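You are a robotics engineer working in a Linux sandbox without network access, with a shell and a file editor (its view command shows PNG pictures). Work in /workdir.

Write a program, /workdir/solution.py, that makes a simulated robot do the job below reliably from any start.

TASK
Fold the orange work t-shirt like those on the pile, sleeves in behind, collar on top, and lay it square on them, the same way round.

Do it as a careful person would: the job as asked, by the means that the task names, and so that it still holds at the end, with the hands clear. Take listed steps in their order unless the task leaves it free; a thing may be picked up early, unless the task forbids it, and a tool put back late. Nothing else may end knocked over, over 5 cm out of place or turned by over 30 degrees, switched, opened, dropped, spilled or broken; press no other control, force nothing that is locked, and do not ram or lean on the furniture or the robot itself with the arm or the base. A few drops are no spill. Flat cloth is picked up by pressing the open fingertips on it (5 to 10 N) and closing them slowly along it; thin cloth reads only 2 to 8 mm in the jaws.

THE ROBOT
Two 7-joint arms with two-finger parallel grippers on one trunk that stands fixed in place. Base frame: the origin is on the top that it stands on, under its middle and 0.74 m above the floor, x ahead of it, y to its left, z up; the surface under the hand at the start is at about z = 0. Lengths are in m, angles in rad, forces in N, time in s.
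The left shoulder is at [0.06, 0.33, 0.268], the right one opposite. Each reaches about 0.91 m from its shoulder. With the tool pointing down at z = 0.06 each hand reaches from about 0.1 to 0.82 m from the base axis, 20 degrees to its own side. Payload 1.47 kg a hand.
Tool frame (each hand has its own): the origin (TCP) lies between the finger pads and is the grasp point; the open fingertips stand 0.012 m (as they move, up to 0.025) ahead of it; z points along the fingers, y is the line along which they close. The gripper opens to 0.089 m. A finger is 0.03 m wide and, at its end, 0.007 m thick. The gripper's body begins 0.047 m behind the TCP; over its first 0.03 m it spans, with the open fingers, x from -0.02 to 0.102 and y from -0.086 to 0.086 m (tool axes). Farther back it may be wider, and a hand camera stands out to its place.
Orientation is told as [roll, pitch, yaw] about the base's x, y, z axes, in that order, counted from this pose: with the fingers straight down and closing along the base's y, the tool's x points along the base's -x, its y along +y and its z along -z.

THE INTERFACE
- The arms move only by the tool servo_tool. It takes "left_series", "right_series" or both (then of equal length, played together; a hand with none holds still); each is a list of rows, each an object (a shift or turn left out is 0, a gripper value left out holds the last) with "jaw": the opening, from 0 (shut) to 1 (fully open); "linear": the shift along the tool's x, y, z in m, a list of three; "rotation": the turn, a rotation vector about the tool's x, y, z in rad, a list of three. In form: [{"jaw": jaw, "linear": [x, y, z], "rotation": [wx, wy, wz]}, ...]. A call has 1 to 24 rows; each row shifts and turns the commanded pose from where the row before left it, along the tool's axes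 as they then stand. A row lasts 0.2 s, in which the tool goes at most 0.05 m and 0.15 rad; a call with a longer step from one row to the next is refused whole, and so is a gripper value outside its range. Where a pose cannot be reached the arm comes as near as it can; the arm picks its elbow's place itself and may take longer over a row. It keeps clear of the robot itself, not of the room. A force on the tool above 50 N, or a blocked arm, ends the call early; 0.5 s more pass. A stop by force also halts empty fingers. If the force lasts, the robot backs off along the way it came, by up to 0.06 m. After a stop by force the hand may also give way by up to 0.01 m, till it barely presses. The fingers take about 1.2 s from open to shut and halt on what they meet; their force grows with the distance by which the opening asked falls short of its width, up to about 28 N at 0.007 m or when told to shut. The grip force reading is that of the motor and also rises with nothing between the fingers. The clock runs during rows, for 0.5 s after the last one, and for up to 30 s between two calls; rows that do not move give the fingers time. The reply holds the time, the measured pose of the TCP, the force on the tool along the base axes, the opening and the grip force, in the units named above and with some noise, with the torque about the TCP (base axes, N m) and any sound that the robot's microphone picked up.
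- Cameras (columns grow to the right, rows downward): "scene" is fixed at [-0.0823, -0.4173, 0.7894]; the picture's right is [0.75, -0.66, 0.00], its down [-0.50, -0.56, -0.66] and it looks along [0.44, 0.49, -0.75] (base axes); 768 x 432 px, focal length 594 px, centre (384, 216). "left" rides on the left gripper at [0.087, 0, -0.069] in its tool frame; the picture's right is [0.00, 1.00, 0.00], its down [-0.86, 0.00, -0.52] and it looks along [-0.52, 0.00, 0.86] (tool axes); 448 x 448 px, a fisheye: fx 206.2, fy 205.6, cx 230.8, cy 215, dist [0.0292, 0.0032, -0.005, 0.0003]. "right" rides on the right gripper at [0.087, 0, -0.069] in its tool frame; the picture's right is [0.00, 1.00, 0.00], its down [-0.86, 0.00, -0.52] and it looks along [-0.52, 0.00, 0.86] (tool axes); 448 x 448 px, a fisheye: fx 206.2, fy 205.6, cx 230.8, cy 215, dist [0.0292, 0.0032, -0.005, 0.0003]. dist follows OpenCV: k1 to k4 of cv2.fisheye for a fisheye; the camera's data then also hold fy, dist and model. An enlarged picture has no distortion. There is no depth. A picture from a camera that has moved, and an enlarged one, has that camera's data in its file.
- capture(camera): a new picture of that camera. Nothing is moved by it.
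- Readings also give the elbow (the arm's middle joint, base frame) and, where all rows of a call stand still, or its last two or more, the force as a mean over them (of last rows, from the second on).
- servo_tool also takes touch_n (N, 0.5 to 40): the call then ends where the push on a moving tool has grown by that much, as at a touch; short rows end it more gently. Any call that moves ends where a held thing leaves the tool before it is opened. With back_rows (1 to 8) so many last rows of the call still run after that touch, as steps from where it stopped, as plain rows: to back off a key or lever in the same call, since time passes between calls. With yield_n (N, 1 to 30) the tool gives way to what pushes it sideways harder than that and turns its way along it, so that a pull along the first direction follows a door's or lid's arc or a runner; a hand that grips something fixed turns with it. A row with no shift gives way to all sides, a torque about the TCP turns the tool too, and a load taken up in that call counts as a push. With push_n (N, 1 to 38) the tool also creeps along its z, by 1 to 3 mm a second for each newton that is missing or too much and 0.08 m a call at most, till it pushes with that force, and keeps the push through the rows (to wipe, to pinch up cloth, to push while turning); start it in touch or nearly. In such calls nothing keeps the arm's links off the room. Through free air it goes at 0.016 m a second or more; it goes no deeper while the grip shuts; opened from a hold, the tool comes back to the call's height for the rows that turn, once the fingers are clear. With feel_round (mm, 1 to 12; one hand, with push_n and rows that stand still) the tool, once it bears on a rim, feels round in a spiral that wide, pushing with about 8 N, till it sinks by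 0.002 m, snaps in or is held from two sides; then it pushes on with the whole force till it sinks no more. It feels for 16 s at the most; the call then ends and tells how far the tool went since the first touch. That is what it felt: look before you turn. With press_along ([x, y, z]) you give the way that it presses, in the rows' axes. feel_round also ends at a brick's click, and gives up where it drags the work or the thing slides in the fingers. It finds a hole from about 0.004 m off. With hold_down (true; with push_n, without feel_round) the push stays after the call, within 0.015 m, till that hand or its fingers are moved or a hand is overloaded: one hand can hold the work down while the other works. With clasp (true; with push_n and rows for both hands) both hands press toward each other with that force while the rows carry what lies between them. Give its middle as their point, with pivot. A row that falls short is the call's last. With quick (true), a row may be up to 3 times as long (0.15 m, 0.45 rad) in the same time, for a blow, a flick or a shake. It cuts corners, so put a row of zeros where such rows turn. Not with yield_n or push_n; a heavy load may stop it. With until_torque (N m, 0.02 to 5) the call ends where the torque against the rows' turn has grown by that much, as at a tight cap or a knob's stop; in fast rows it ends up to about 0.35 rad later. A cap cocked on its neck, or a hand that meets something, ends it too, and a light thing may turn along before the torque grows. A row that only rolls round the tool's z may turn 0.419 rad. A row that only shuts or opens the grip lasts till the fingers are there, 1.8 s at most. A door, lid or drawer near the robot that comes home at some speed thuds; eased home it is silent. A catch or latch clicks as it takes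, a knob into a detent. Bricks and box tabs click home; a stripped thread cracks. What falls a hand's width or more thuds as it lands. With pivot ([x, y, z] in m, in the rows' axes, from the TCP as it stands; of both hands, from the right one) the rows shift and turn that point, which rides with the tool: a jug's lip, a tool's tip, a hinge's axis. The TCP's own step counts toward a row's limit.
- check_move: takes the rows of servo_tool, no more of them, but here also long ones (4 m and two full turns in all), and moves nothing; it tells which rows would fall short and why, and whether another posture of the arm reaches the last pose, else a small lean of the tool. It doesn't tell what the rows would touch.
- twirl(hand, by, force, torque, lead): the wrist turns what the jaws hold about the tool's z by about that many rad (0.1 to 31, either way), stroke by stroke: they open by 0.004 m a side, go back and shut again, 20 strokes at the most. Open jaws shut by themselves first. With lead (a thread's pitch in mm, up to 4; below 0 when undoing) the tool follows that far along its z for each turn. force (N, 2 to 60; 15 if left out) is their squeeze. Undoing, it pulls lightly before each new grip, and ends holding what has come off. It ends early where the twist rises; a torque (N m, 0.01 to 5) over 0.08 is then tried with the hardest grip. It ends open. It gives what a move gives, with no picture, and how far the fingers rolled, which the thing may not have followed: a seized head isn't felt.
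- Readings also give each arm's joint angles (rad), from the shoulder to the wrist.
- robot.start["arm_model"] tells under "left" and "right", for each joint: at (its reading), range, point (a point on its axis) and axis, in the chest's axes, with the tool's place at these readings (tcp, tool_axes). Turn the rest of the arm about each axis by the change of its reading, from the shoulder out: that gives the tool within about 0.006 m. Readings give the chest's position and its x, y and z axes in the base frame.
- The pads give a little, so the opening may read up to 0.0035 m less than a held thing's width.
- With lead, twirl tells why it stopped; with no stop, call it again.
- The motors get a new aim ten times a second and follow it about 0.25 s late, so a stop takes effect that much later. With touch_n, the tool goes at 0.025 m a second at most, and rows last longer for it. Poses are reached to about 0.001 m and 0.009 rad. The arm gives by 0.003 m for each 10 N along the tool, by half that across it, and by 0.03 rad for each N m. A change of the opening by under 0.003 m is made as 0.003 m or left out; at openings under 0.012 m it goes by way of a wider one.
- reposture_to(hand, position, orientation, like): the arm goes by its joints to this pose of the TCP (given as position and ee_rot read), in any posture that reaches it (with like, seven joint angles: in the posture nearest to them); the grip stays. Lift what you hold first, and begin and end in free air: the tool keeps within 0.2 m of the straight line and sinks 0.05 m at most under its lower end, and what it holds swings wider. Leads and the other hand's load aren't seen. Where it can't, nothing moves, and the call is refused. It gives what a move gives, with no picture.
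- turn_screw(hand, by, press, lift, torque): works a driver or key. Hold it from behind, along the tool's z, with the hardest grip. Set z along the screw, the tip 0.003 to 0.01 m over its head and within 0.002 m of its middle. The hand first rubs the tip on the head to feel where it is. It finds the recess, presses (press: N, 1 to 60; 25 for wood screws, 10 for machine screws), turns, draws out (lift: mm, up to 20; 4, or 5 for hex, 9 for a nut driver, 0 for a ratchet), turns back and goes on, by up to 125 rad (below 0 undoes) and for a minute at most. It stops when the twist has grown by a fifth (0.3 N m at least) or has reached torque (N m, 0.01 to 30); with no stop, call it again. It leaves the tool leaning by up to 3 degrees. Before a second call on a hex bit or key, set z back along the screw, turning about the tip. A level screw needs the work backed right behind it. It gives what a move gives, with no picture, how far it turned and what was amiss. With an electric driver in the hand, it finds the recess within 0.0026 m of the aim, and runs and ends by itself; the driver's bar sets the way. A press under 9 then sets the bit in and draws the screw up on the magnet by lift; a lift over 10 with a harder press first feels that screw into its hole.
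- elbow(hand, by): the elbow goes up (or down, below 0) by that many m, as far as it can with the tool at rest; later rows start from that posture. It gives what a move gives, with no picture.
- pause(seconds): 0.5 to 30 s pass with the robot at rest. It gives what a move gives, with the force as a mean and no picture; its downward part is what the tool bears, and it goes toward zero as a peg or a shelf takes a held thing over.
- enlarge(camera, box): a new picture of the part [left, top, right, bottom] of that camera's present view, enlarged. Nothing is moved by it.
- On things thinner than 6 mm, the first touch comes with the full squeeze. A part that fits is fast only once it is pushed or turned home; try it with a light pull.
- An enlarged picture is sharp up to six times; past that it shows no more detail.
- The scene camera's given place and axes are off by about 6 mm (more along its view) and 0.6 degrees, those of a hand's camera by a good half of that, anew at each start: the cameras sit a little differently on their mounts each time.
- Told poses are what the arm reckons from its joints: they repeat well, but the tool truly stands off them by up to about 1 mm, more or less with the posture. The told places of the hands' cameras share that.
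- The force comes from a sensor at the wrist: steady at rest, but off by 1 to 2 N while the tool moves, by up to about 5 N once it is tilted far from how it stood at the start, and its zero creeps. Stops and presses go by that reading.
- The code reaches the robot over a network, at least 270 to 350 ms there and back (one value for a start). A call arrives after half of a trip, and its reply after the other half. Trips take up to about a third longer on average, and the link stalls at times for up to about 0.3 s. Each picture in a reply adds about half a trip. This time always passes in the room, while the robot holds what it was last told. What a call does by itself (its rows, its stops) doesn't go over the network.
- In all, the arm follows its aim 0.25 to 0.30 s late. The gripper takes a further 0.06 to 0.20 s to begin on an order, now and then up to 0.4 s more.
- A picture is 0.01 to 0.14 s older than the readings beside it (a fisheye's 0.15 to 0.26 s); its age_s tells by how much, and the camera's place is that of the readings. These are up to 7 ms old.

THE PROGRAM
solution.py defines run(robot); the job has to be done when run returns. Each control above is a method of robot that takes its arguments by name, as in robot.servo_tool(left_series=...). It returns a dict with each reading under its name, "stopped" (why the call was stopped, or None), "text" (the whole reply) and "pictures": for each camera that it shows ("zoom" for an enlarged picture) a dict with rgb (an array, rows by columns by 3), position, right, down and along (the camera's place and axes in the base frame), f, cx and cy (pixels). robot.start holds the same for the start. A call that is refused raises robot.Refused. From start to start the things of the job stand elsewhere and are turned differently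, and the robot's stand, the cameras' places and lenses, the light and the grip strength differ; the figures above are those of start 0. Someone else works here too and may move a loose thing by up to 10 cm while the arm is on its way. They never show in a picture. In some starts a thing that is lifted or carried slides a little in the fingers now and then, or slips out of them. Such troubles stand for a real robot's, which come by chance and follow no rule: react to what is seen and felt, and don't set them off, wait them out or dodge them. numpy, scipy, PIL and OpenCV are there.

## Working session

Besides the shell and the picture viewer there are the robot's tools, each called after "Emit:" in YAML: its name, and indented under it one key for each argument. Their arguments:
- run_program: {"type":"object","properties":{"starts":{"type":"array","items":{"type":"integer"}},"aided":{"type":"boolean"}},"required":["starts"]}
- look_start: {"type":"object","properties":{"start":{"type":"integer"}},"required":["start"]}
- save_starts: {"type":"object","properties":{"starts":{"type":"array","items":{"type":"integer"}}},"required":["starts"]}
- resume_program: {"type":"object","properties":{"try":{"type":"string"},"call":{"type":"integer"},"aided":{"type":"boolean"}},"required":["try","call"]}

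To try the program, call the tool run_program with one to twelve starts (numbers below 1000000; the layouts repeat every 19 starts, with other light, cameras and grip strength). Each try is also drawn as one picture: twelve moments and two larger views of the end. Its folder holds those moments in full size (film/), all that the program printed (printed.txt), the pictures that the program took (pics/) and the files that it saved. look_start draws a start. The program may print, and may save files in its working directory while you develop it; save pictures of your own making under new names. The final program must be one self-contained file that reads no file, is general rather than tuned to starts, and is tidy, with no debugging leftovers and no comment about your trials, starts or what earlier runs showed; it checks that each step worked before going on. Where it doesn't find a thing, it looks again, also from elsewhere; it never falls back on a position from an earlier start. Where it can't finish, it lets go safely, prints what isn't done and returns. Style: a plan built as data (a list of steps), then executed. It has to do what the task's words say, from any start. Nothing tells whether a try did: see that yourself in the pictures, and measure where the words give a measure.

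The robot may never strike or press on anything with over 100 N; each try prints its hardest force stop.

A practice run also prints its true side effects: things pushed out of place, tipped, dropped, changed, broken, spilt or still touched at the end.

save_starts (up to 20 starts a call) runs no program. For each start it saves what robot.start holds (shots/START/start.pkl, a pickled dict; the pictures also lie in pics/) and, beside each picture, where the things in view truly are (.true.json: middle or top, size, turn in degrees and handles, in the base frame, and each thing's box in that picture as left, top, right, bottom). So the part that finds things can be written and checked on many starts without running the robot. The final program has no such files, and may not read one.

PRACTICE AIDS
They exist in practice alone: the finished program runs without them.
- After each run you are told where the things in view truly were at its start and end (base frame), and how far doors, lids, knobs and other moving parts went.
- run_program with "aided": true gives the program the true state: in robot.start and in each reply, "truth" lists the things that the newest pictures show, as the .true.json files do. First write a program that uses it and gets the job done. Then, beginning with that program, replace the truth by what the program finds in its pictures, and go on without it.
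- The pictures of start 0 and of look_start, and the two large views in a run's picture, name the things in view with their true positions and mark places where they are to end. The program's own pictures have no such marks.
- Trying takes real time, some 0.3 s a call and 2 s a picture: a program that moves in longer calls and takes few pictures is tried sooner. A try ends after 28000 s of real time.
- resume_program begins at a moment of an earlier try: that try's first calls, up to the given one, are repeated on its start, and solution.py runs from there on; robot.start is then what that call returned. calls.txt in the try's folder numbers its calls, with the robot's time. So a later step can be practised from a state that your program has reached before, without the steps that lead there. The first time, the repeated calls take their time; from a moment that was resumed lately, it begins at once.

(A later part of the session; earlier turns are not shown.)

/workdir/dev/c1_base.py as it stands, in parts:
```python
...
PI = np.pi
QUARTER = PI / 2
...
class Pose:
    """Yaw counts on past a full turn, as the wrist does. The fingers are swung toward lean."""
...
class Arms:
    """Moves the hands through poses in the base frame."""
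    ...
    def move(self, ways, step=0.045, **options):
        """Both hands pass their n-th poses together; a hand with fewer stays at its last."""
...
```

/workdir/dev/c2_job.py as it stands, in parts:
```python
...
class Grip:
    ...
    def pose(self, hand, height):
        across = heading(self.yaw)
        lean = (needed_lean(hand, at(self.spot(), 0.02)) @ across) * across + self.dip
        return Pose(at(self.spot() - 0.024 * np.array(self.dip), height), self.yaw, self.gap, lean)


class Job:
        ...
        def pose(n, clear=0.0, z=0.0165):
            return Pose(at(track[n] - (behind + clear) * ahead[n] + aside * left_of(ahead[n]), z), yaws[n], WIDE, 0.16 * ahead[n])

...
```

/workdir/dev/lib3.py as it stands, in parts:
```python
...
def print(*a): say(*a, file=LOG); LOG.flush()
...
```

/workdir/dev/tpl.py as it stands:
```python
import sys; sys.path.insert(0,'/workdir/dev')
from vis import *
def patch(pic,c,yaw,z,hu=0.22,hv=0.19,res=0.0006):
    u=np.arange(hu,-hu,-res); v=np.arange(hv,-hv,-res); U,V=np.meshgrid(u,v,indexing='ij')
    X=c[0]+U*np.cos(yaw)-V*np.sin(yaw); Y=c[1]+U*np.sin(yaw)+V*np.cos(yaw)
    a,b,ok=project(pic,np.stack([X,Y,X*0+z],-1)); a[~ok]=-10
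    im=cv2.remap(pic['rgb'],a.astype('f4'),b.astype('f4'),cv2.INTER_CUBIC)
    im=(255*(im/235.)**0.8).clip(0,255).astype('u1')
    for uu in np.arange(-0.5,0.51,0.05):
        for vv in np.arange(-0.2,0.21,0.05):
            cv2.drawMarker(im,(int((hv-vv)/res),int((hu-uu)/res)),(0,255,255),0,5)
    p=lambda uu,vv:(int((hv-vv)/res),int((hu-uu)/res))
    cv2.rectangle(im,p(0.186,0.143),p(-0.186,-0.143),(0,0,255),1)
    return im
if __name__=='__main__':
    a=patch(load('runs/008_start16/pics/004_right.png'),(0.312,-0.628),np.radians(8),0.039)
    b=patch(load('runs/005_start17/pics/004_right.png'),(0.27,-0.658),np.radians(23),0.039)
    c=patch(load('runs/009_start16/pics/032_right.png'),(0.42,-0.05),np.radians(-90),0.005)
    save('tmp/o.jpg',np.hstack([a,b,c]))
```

View /workdir/tmp/o1.jpg

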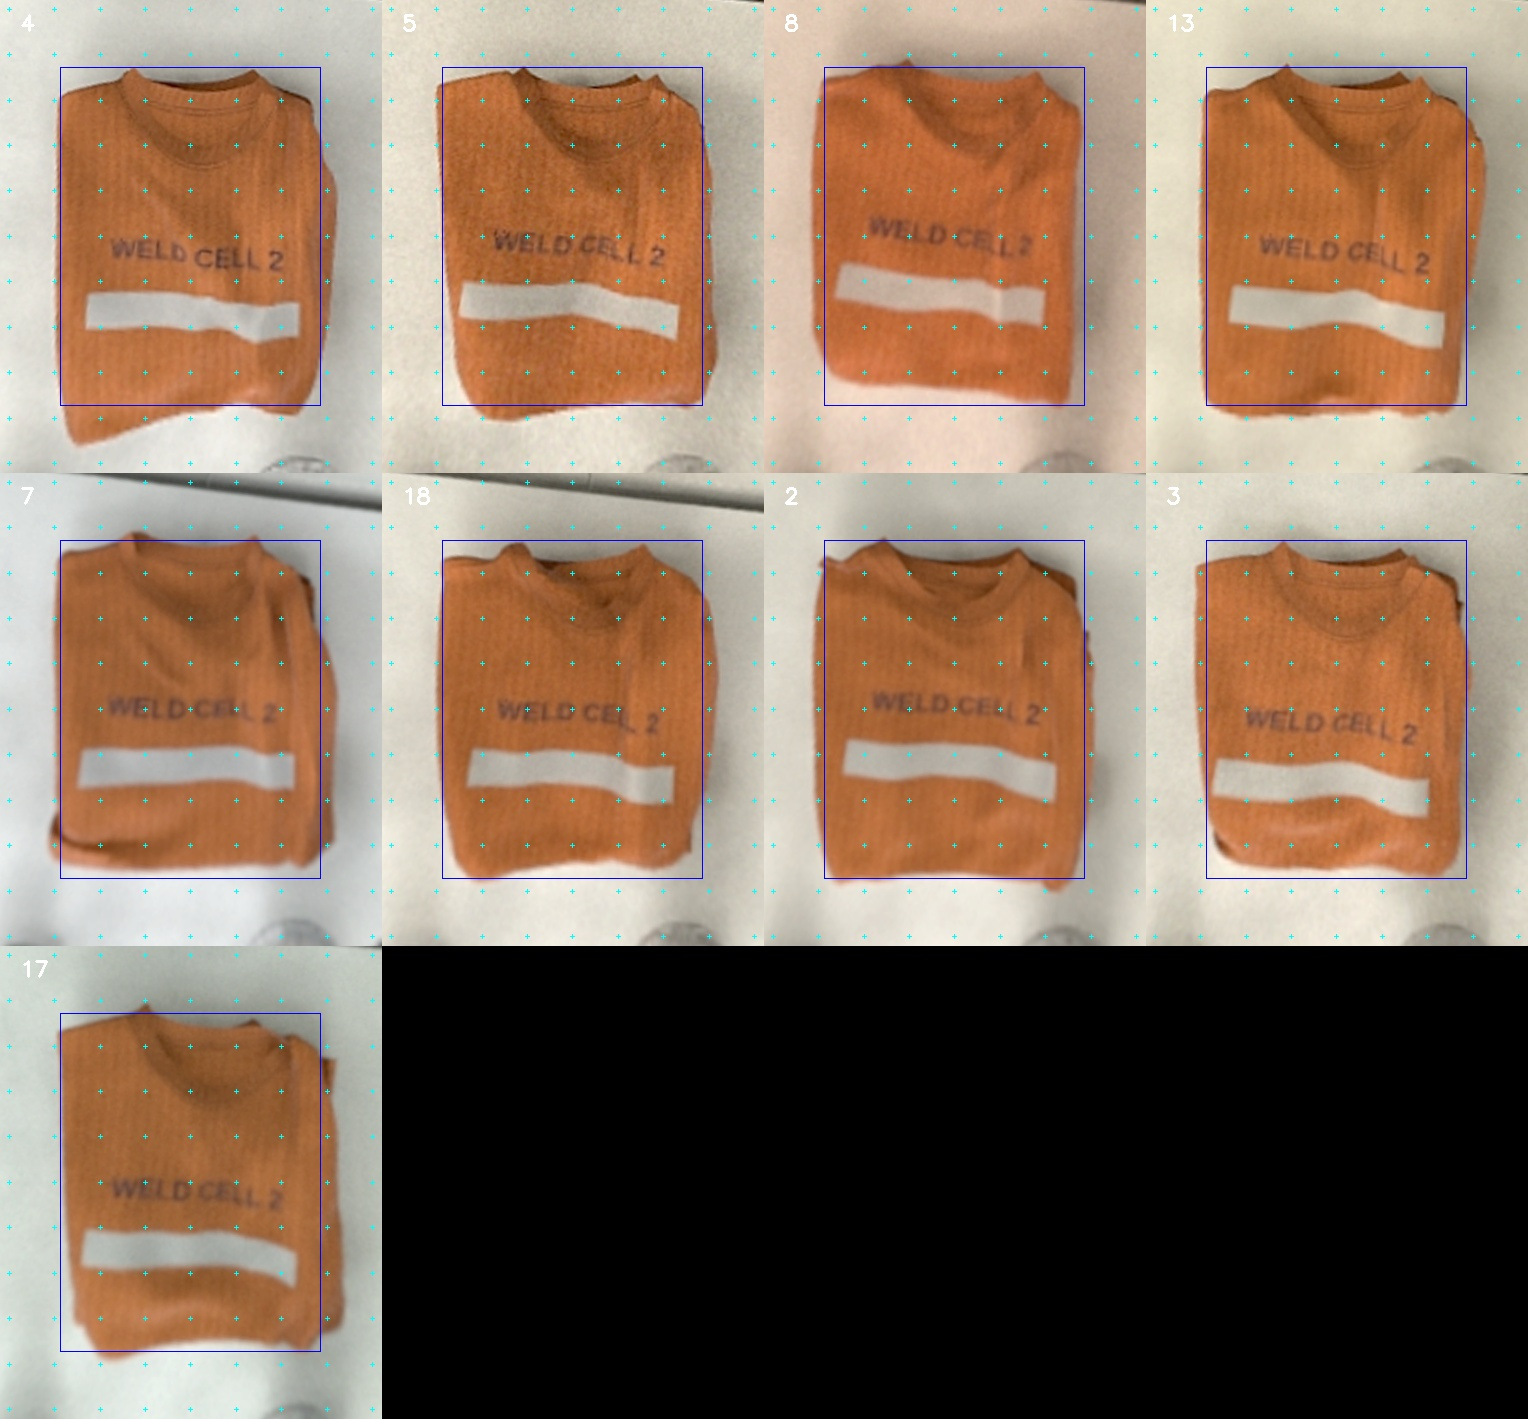

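View /workdir/tmp/o2.jpg

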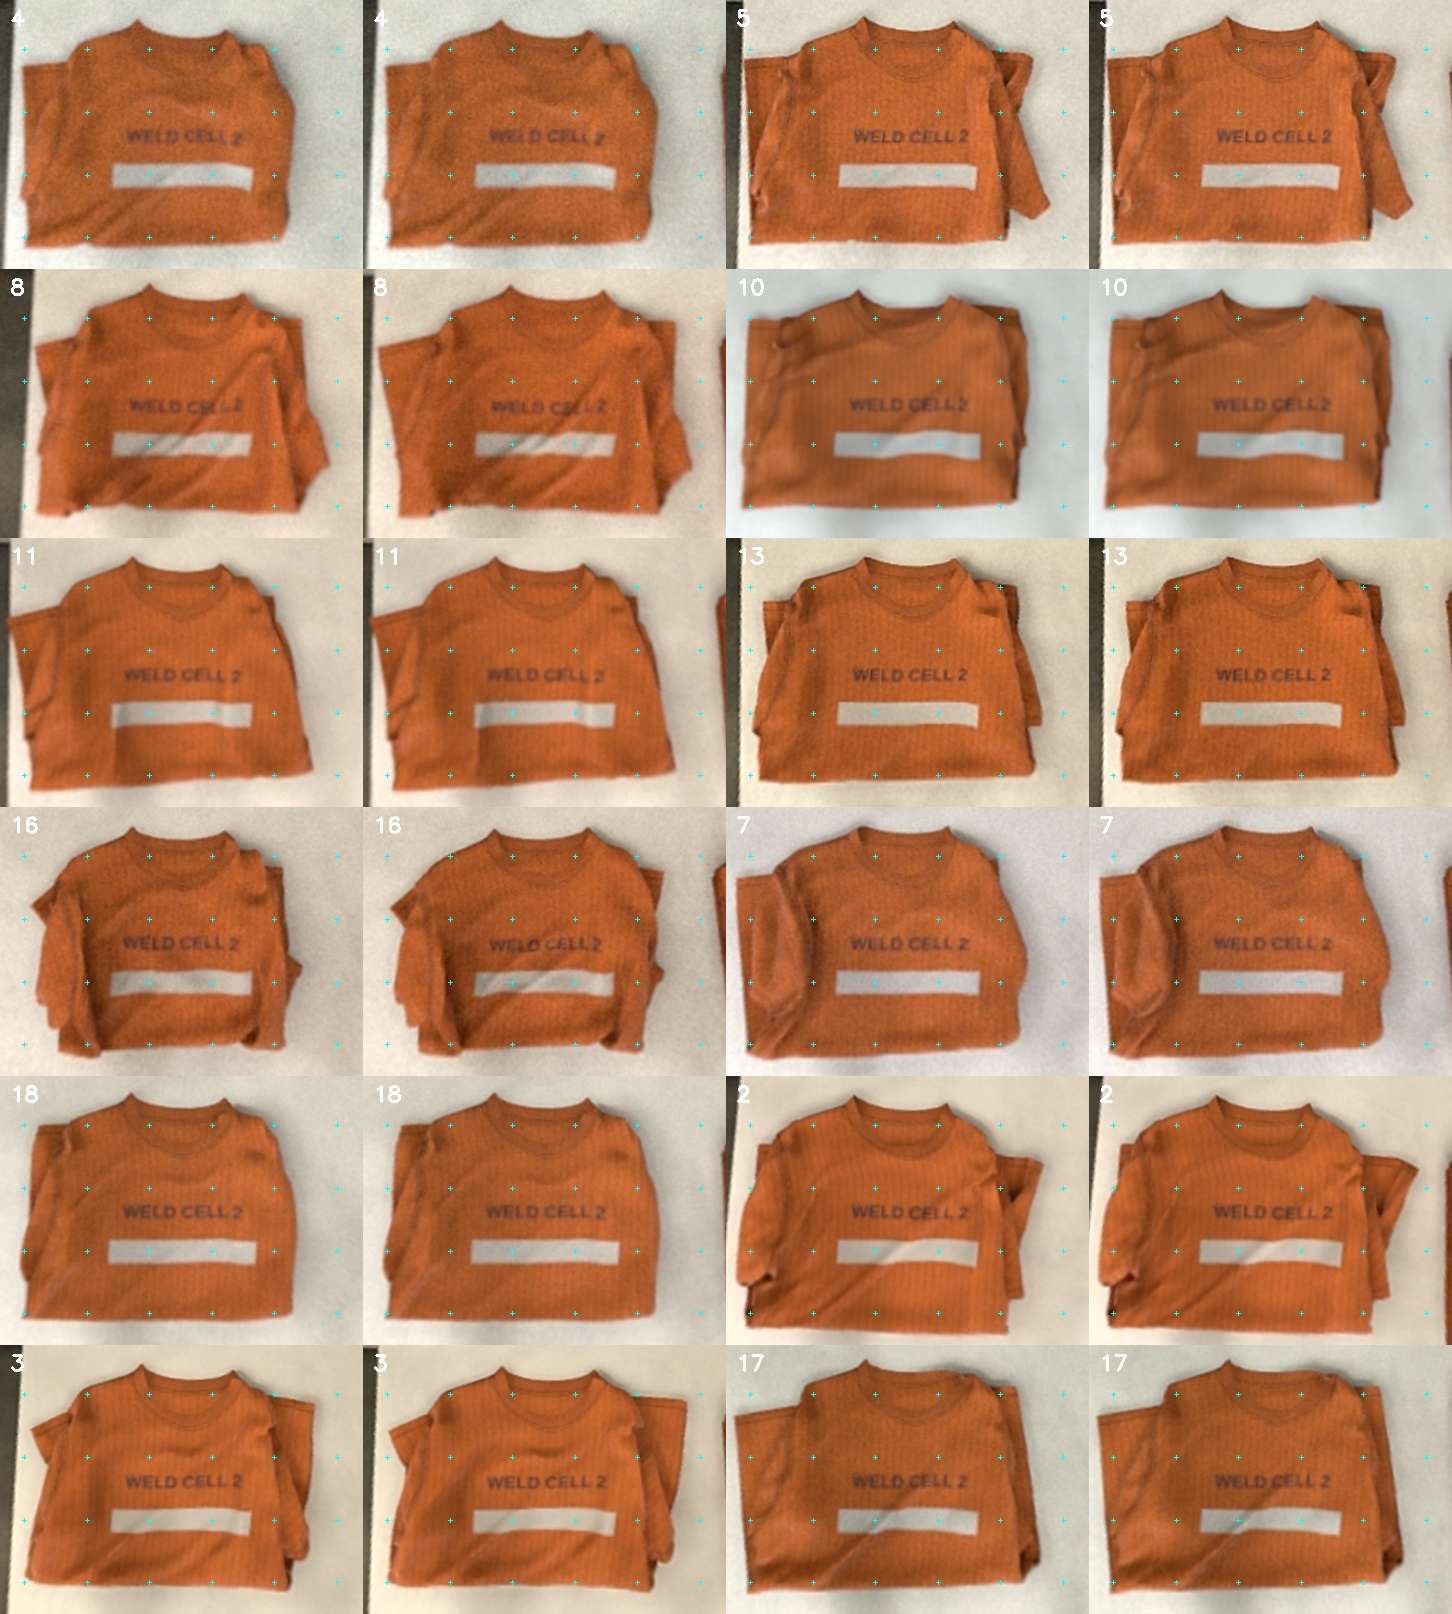

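View /workdir/start0/pics/000_scene.png

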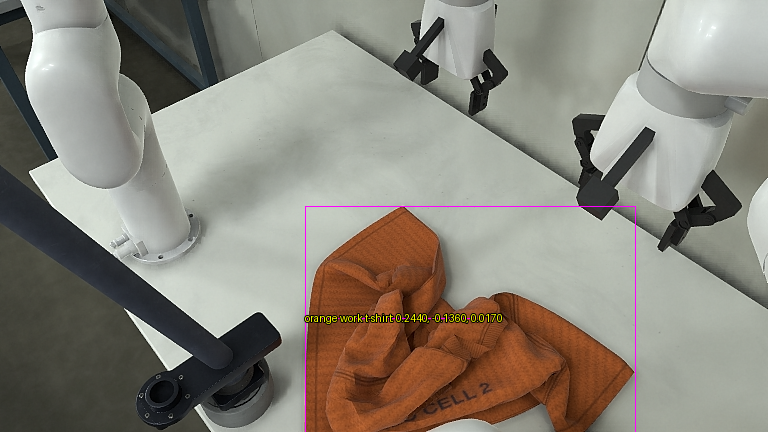

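```bash
cd /workdir; python3 dev/sel.py raw 017 3 right side_views 0 4 5 8 13 7 18 2 3 17; cp tmp/o.jpg tmp/o1.jpg; cat shots/0/pics/*scene*.true.json 2>/dev/null | head -80; ls shots/0 shots/0/pics
```

```text
{"time_s": 0.0, "things": [{"name": "orange work t-shirt", "centre": [0.244, -0.136, 0.017], "corners": [[0.017, -0.131, 0.002], [0.437, -0.352, 0.002], [0.412, 0.103, 0.002], [0.156, 0.042, 0.005]], "top_z": 0.075, "own_corners": [[0.412, 0.103, 0.002], [0.017, -0.131, 0.002], [0.442, -0.325, 0.002], [0.253, -0.057, 0.07]], "lies_open": 0.35, "neck": [0.286, -0.182, 0.04], "box": [305, 206, 635, 432]}]}shots/0:
pics
start.pkl

shots/0/pics:
000_left.json
000_left.png
000_left.true.json
000_right.json
000_right.png
000_right.true.json
000_scene.json
000_scene.png
000_scene.true.json
```

View /workdir/tmp/o1.jpg

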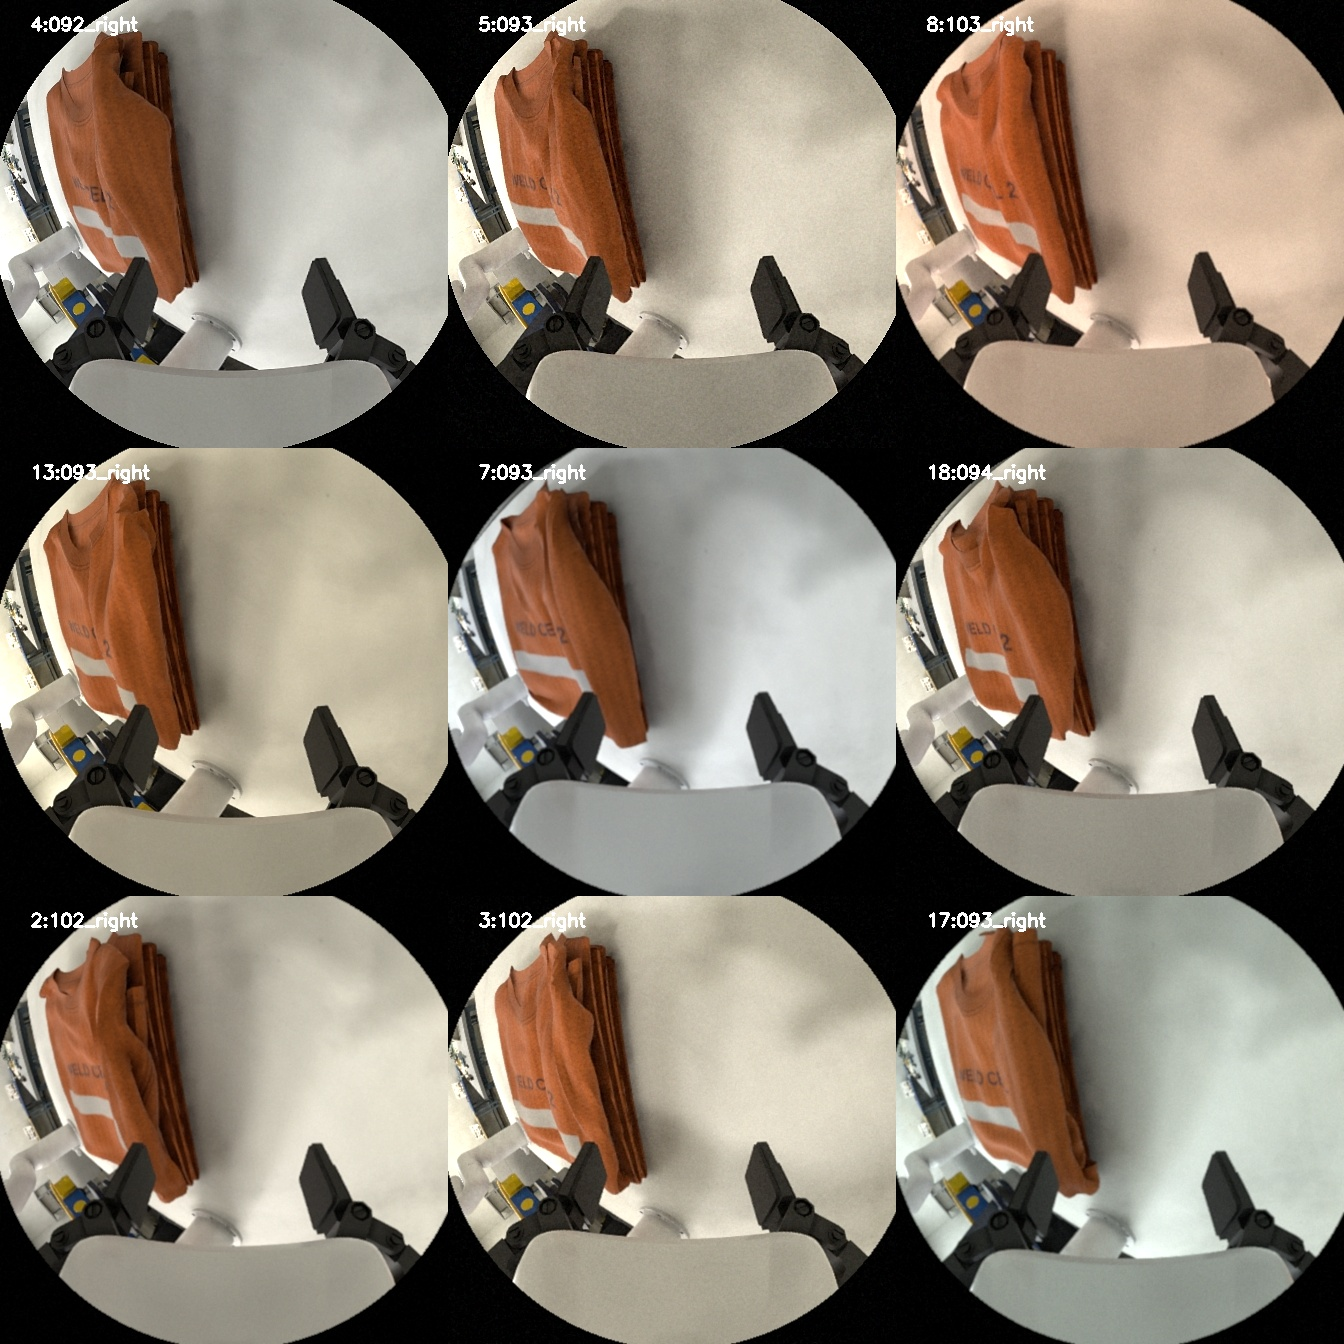

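View /workdir/runs/017_start5/film.png

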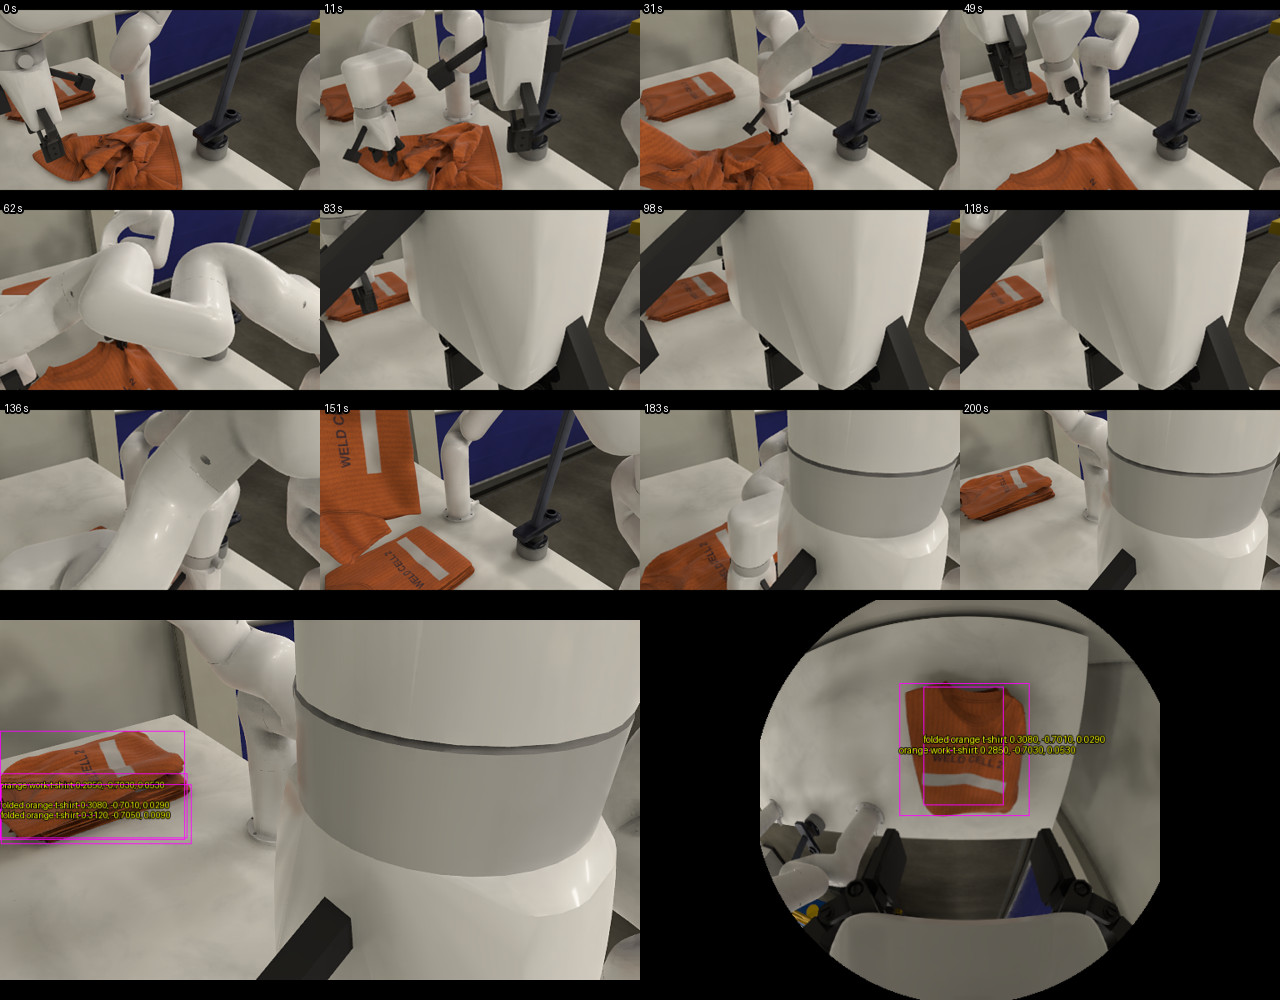

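```bash
cd /workdir; grep -E "^==" runs/017_start5/log.txt | awk '{print $2,$3,$4,$5}' | tr '\n' ';' | cut -c1-3000; echo; for s in 4 5 8 13 7 18 2 3; do grep -E "^==" runs/017_start$s/log.txt | tail -1; done; ls -l --time-style=full-iso runs/017_start*/log.txt | awk '{print $7,$9}' | sort; python3 dev/sel.py top:-0.05,0.75,-0.4,0.6,0.002 017 4 left see_shirt 0 4 5 8 10 11 13 16 7 18 2 3 17; cat dev/mock3.py; cat dev/keys.py
```

```text
spread_out:476/<module>:74 t=5.1 real 5;spread_out:481/<module>:74 t=7.8 real 12;pinch:405/_p:703 t=10.9 real 15;pinch:415/_p:703 t=13.5 real 31;pinch:422/_p:703 t=17.6 real 112;spread_out:483/<module>:74 t=20.8 real 182;pinch:405/_p:703 t=24.7 real 234;pinch:415/_p:703 t=27.1 real 265;pinch:422/_p:703 t=31.3 real 359;spread_out:498/<module>:74 t=36.3 real 515;spread_out:500/<module>:74 t=40.3 real 636;spread_out:500/<module>:74 t=44.5 real 751;let_go:322/spread_out:502 t=49.4 real 785;pinch:405/_p:703 t=53.8 real 793;pinch:415/_p:703 t=56.8 real 812;pinch:422/_p:703 t=61.5 real 898;fold_in_half:528/<module>:74 t=65.2 real 974;fold_in_half:528/<module>:74 t=69.5 real 1042;fold_in_half:530/<module>:74 t=73.9 real 1104;fold_in_half:532/<module>:74 t=78.2 real 1169;let_go:322/fold_in_half:533 t=82.9 real 1213;see_stripe:394/see_pile:397 t=86.8 real 1219;see_stripe:394/see_pile:397 t=89.8 real 1223;shove:462/fetch_pile:582 t=93.9 real 1228;shove:462/fetch_pile:582 t=98.0 real 1233;shove:463/fetch_pile:582 t=100.9 real 1236;shove:464/fetch_pile:582 t=103.8 real 1240;shove:466/fetch_pile:582 t=107.0 real 1244;see_stripe:394/see_pile:397 t=110.9 real 1247;shove:462/fetch_pile:584 t=115.4 real 1253;shove:463/fetch_pile:584 t=118.3 real 1256;shove:464/fetch_pile:584 t=122.6 real 1264;shove:464/fetch_pile:584 t=126.7 real 1271;shove:466/fetch_pile:584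 t=129.1 real 1273;see_stripe:394/see_pile:397 t=131.6 real 1276;pinch:405/_p:703 t=136.4 real 1284;pinch:415/_p:703 t=138.9 real 1307;pinch:422/_p:703 t=141.4 real 1353;fold_onto_pile:606/<module>:74 t=143.2 real 1379;fold_onto_pile:613/<module>:74 t=150.7 real 1483;fold_onto_pile:616/<module>:74 t=158.0 real 1593;fold_onto_pile:618/<module>:74 t=161.9 real 1671;let_go:322/fold_onto_pile:620 t=169.0 real 1742;see_stripe:394/fold_onto_pile:622 t=171.1 real 1745;side_views:717/<module>:74 t=174.9 real 1751;side_views:719/<module>:74 t=178.3 real 1757;shove:462/return_pile:635 t=182.5 real 1762;shove:463/return_pile:635 t=185.4 real 1766;shove:464/return_pile:635 t=189.7 real 1872;shove:464/return_pile:635 t=194.0 real 1957;shove:466/return_pile:635 t=196.3 real 1961;see_stripe:394/see_pile:397 t=198.9 real 1964;

== see_stripe:394/see_pile:397 t=190.9 real 1807 
== see_stripe:394/see_pile:397 t=198.9 real 1964 
== see_stripe:394/see_pile:397 t=229.2 real 2133 
== see_stripe:394/see_pile:397 t=200.3 real 1765 
== see_stripe:394/see_pile:397 t=216.8 real 1993 
== see_stripe:394/see_pile:397 t=212.6 real 1972 
== see_stripe:394/see_pile:397 t=224.8 real 2106 
== see_stripe:394/see_pile:397 t=225.7 real 1915 
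14:48:02.890915970 runs/017_start11/log.txt
14:49:59.434920886 runs/017_start10/log.txt
14:50:08.386921264 runs/017_start16/log.txt
14:57:33.422940034 runs/017_start13/log.txt
14:58:15.026941789 runs/017_start4/log.txt
15:00:02.822946336 runs/017_start3/log.txt
15:00:11.878946718 runs/017_start5/log.txt
15:00:40.238947914 runs/017_start7/log.txt
15:00:49.434948302 runs/017_start17/log.txt
15:00:57.026948622 runs/017_start18/log.txt
15:02:34.934952752 runs/017_start2/log.txt
15:02:58.334953739 runs/017_start8/log.txt
import sys; sys.path.insert(0,'/workdir/dev')
from mock2 import *
import sel, inspect
def kind(names):
    for k in ('_peek','pinch','see_shirt','see_stripe'):
        if any(k in n for n in names): return k
    return 'other'
class M(Mock):
    def capture(s,camera):
        r=s.reply(); s.t+=0.5; k=kind([f.function for f in inspect.stack()])
        if k=='_peek' or camera=='scene': r['pictures']={camera:s.start['pictures'][camera]}; return r
        q=s.q[camera,k]; r['pictures']={camera:vis.load(q.pop(0) if len(q)>1 else q[0])}; return r
if __name__=='__main__':
    run,n=sys.argv[1],int(sys.argv[2])
    for v in sys.argv[3:] or ['0']:
        m=M(n,[]); m.q={}
        for p in sel.pics(run,n): m.q.setdefault((p['cam'],kind([p['where']])),[]).append(p['file'])
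        sol=solution(); sol.KEYS={(0,0,0,0):int(v)}
        t=time.process_time(); sol.run(m); print('calls',m.calls,'time',m.t,'cpu',time.process_time()-t); reach(m,m.start)
import pickle,sys
d={}
for v,n in enumerate(sys.argv[1:]):
    s=pickle.load(open('/workdir/shots/%s/start.pkl'%n,'rb')); d[tuple(s['left_position'][:2]+s['right_position'][:2])]=v
assert len(d)==len(sys.argv)-1
print('KEYS =',d)
print('def variant(robot):\n    k = np.array(list(robot.start["left_position"][:2]) + list(robot.start["right_position"][:2]))\n    return KEYS[min(KEYS, key=lambda q: np.abs(k - q).sum())]')
```

View /workdir/tmp/o.jpg

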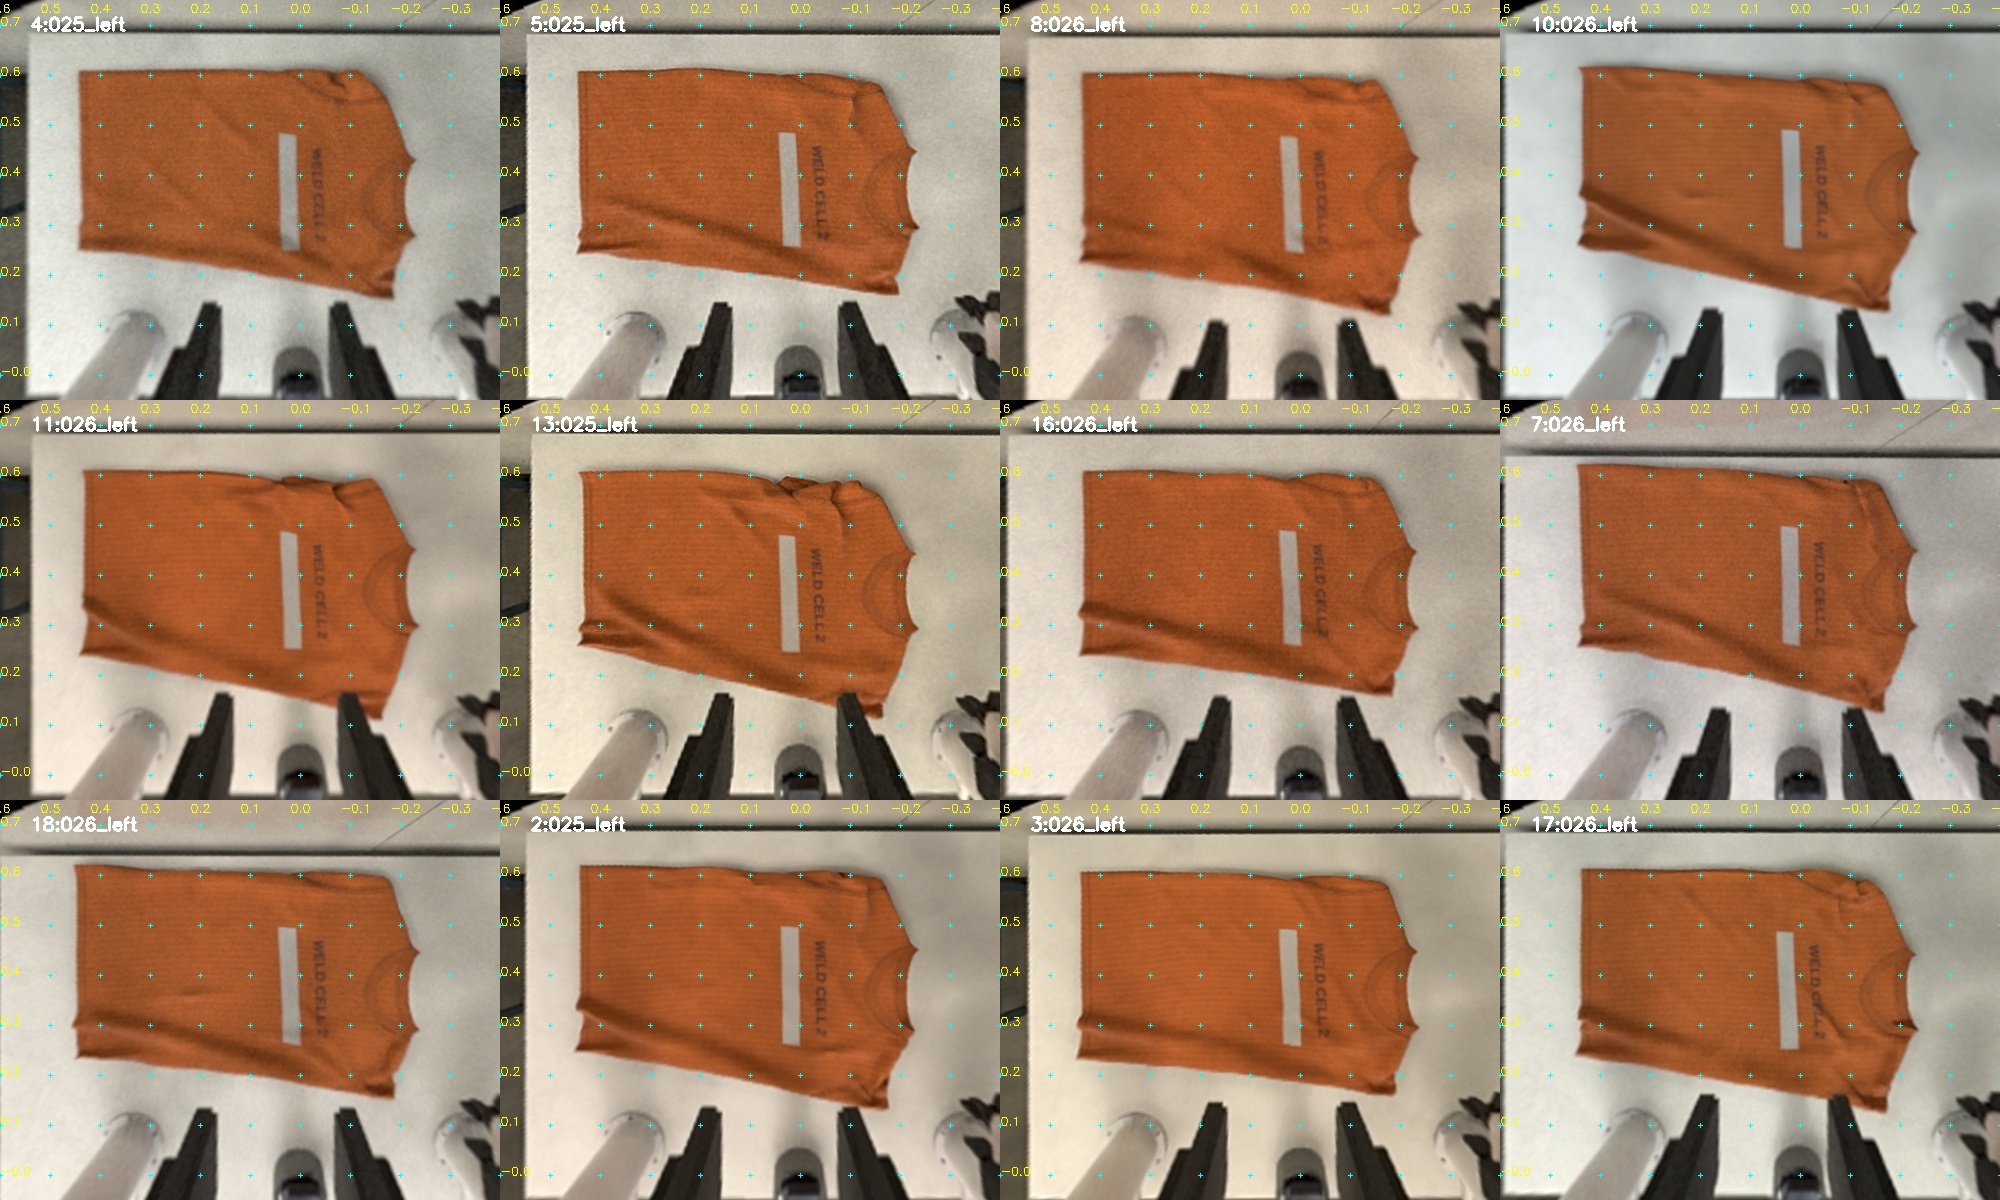

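```bash
cd /workdir; cp dev/c1_base.py tmp/c1_017.py; cp dev/c2_job.py tmp/c2_017.py; cp solution.py tmp/solution_017.py
cat > dev/dry1.py <<'EOF'

def run(robot):
    arms = Arms(robot)
    def go(name, ways, **k):
        try:
            arms.move(ways, **k); note = "ok"
        except (Trouble, robot.Refused) as e:
            note = "TROUBLE " + str(e)
        r = arms.reading
        print(name, note, [l for l in r["text"].split("\n") if "short" in l or "reach" in l])
        for h in ways:
            print("    ", h, r[h + "_position"], "lean", np.round(arms.pose[h].lean, 2), "elbow", r[h + "_elbow"], np.round(r[h + "_joint angles"], 2).tolist())
    home = {"left": [Pose((0.42, 0.2, 0.3), PI, 0.04)], "right": [Pose((0.42, -0.2, 0.3), PI, 0.04)]}
    for far, near in (("left", "right"), ("right", "left")):
        for yf, yn in ((PI, PI), (QUARTER, QUARTER), (3 * QUARTER, 3 * QUARTER)):
            if far == "right" and yf == QUARTER: yf = 3 * QUARTER
            print("=====", "far", far, round(yf, 2), round(yn, 2))
            go("home", home)
            def both(y, z): return {far: [Pose((0.545, y, z), yf, 0.04)], near: [Pose((0.26, y, z), yn, 0.04)]}
            go("mid", {far: [Pose((0.53, home[far][0].point[1] / 2, 0.27), yf)], near: [Pose((0.27, home[near][0].point[1] / 2, 0.27), yn)]})
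            for y, z in ((-0.2, 0.16), (-0.34, 0.11), (-0.17, 0.2), (0.0, 0.3), (0.2, 0.14), (0.325, 0.03), (0.325, 0.13), (0.1, 0.25)):
                go("y %.2f z %.2f" % (y, z), both(y, z))
EOF
cat dev/c1_base.py dev/dry1.py > solution.py
```

```text
(no output)
```

Emit:
run_program:
  starts: [0]
  aided: true

```text
start 0: the program ran to its end; ended at 158 s after 60 calls; force stops 1, the hardest at 50 N; side effects: none; picture: runs/018_start0/film.png
truly, at the start (base frame, m): orange work t-shirt middle [0.244, -0.136, 0.017], its own corners (two of the hem, then the upper outer ends) [[0.412, 0.103, 0.002], [0.017, -0.131, 0.002], [0.442, -0.325, 0.002], [0.253, -0.057, 0.07]], the middle of its top edge [0.286, -0.182, 0.04], 35% lying open
truly, at the end (base frame, m): orange work t-shirt middle [0.244, -0.136, 0.017], its own corners (two of the hem, then the upper outer ends) [[0.412, 0.103, 0.002], [0.017, -0.131, 0.002], [0.442, -0.325, 0.002], [0.253, -0.057, 0.07]], the middle of its top edge [0.286, -0.182, 0.04], 35% lying open
0.3731, 0.561] [0.68, -0.34, -0.29, 2.17, -0.1, 1.3, 0.44]
mid ok []
     right [0.5306, -0.0993, 0.2692] lean [0. 0.] elbow [0.142, -0.2761, 0.549] [0.75, 0.16, -0.32, 1.73, 0.06, 1.25, -1.15]
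     left [0.2691, 0.1002, 0.2693] lean [ 0. -0.] elbow [-0.1349, 0.23, 0.4689] [-0.3, -0.94, 0.8, 2.4, 0.62, 1.52, 1.77]
y -0.20 z 0.16 ok []
     right [0.5448, -0.1998, 0.1579] lean [0. 0.] elbow [0.1558, -0.2848, 0.5459] [0.62, 0.2, -0.38, 2.03, 0.1, 0.93, -1.38]
     left [0.2593, -0.2001, 0.1584] lean [ 0. -0.] elbow [-0.0379, 0.104, 0.4348] [-0.95, -0.93, 1.77, 1.67, 0.93, 1.35, 2.22]
y -0.34 z 0.11 ok []
     right [0.546, -0.3383, 0.1079] lean [ 0. -0.] elbow [0.1738, -0.3002, 0.541] [0.48, 0.24, -0.51, 2.14, 0.17, 0.79, -1.71]
     left [0.2595, -0.3395, 0.108] lean [ 0.02 -0.07] elbow [0.042, 0.046, 0.3547] [-1.34, -1.2, 1.98, 1.03, 1.06, 1.37, 2.46]
y -0.17 z 0.20 ok []
     right [0.5459, -0.1697, 0.1982] lean [0. 0.] elbow [0.1499, -0.2841, 0.5481] [0.67, 0.18, -0.37, 1.93, 0.08, 1.05, -1.31]
     left [0.2592, -0.17, 0.1978] lean [ 0. -0.] elbow [-0.048, 0.125, 0.4549] [-0.86, -0.87, 1.65, 1.75, 0.87, 1.4, 2.2]
y 0.00 z 0.30 ok []
     right [0.5454, 0.0001, 0.298] lean [0. 0.] elbow [0.1811, -0.2219, 0.5181] [0.82, 0.4, -0.3, 1.33, 0.12, 1.43, -1.04]
     left [0.2586, 0.0003, 0.2983] lean [ 0. -0.] elbow [-0.104, 0.2189, 0.4908] [-0.37, -0.81, 1.0, 2.12, 0.65, 1.54, 2.0]
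y 0.20 z 0.14 ok []
     right [0.5461, 0.2014, 0.1408] lean [0.11 0.12] elbow [0.221, -0.129, 0.417] [0.93, 0.87, -0.18, 1.06, 0.16, 1.06, -0.81]
     left [0.2602, 0.1996, 0.1391] lean [ 0. -0.] elbow [-0.158, 0.2468, 0.453] [-0.2, -1.02, 0.8, 2.88, 0.71, 1.2, 1.57]
y 0.33 z 0.03 ok []
     right [0.5454, 0.3268, 0.0344] lean [0.32 0.43] elbow [0.2219, -0.0849, 0.3179] [1.02, 1.23, -0.16, 0.89, 0.25, 0.51, -0.76]
     left [0.2602, 0.3253, 0.0292] lean [-0.14  0.  ] elbow [-0.0021, 0.2589, 0.55] [-0.49, -0.44, 0.69, 3.05, 0.5, 0.64, 1.26]
y 0.33 z 0.13 ok []
     right [0.5459, 0.3256, 0.1289] lean [0.32 0.43] elbow [0.2142, -0.0961, 0.369] [1.02, 1.05, -0.17, 0.95, 0.22, 0.62, -0.74]
     left [0.2602, 0.3253, 0.1292] lean [-0.14  0.  ] elbow [-0.103, 0.2221, 0.493] [-0.45, -0.87, 0.51, 2.93, 0.39, 1.18, 1.26]
y 0.10 z 0.25 ok []
     right [0.5445, 0.1011, 0.2459] lean [0.03 0.03] elbow [0.2049, -0.174, 0.477] [0.88, 0.62, -0.25, 1.15, 0.15, 1.34, -0.92]
     left [0.2595, 0.0995, 0.2488] lean [ 0. -0.] elbow [-0.1429, 0.236, 0.4649] [-0.26, -0.96, 0.82, 2.46, 0.64, 1.48, 1.79]
```

```bash
cd /workdir; grep -vE "^     " runs/018_start0/printed.txt | cut -c1-400; grep -A2 -E "TROUBLE|short|reach" runs/018_start0/printed.txt | cut -c1-250
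```

```text
===== far left 3.14 3.14
home ok []
mid ok []
y -0.20 z 0.16 ok []
y -0.34 z 0.11 ok []
y -0.17 z 0.20 ok []
y 0.00 z 0.30 ok []
y 0.20 z 0.14 ok []
y 0.33 z 0.03 ok []
y 0.33 z 0.13 ok []
y 0.10 z 0.25 ok []
===== far left 1.57 1.57
home ok []
mid ok []
y -0.20 z 0.16 ok []
y -0.34 z 0.11 ok []
y -0.17 z 0.20 ok []
y 0.00 z 0.30 ok []
y 0.20 z 0.14 ok []
y 0.33 z 0.03 ok []
y 0.33 z 0.13 ok []
y 0.10 z 0.25 ok []
===== far left 4.71 4.71
home ok []
mid ok []
y -0.20 z 0.16 ok []
y -0.34 z 0.11 ok []
y -0.17 z 0.20 ok []
y 0.00 z 0.30 ok []
y 0.20 z 0.14 ok []
y 0.33 z 0.03 ok []
y 0.33 z 0.13 ok []
y 0.10 z 0.25 ok []
===== far right 3.14 3.14
home ok []
mid ok []
y -0.20 z 0.16 ok []
y -0.34 z 0.11 ok []
y -0.17 z 0.20 ok []
y 0.00 z 0.30 ok []
y 0.20 z 0.14 ok []
y 0.33 z 0.03 TROUBLE stopped in row 4 (right hand): the force on the tool passed its limit at 50 N (the readings are from after the stop); the commanded pose is now the measured one []
y 0.33 z 0.13 ok []
y 0.10 z 0.25 ok []
===== far right 4.71 1.57
home ok []
mid ok []
y -0.20 z 0.16 ok []
y -0.34 z 0.11 ok []
y -0.17 z 0.20 ok []
y 0.00 z 0.30 ok []
y 0.20 z 0.14 ok []
y 0.33 z 0.03 ok []
y 0.33 z 0.13 ok []
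y 0.10 z 0.25 ok []
===== far right 4.71 4.71
home ok []
mid ok []
y -0.20 z 0.16 ok []
y -0.34 z 0.11 ok []
y -0.17 z 0.20 ok []
y 0.00 z 0.30 ok []
y 0.20 z 0.14 ok []
y 0.33 z 0.03 ok []
y 0.33 z 0.13 ok []
y 0.10 z 0.25 ok []
y 0.33 z 0.03 TROUBLE stopped in row 4 (right hand): the force on the tool passed its limit at 50 N (the readings are from after the stop); the commanded pose is now the measured one []
     right [0.5451, 0.3144, 0.0351] lean [0.29 0.4 ] elbow [0.236, -0.0981, 0.3319] [0.92, 1.18, 0.01, 0.95, -0.0, 0.52, 0.92]
     left [0.259, 0.3171, 0.0346] lean [-0.15 -0.  ] elbow [-0.0069, 0.3179, 0.5579] [-0.06, -0.4, 0.16, 3.06, 0.13, 0.63, -0.03]
```

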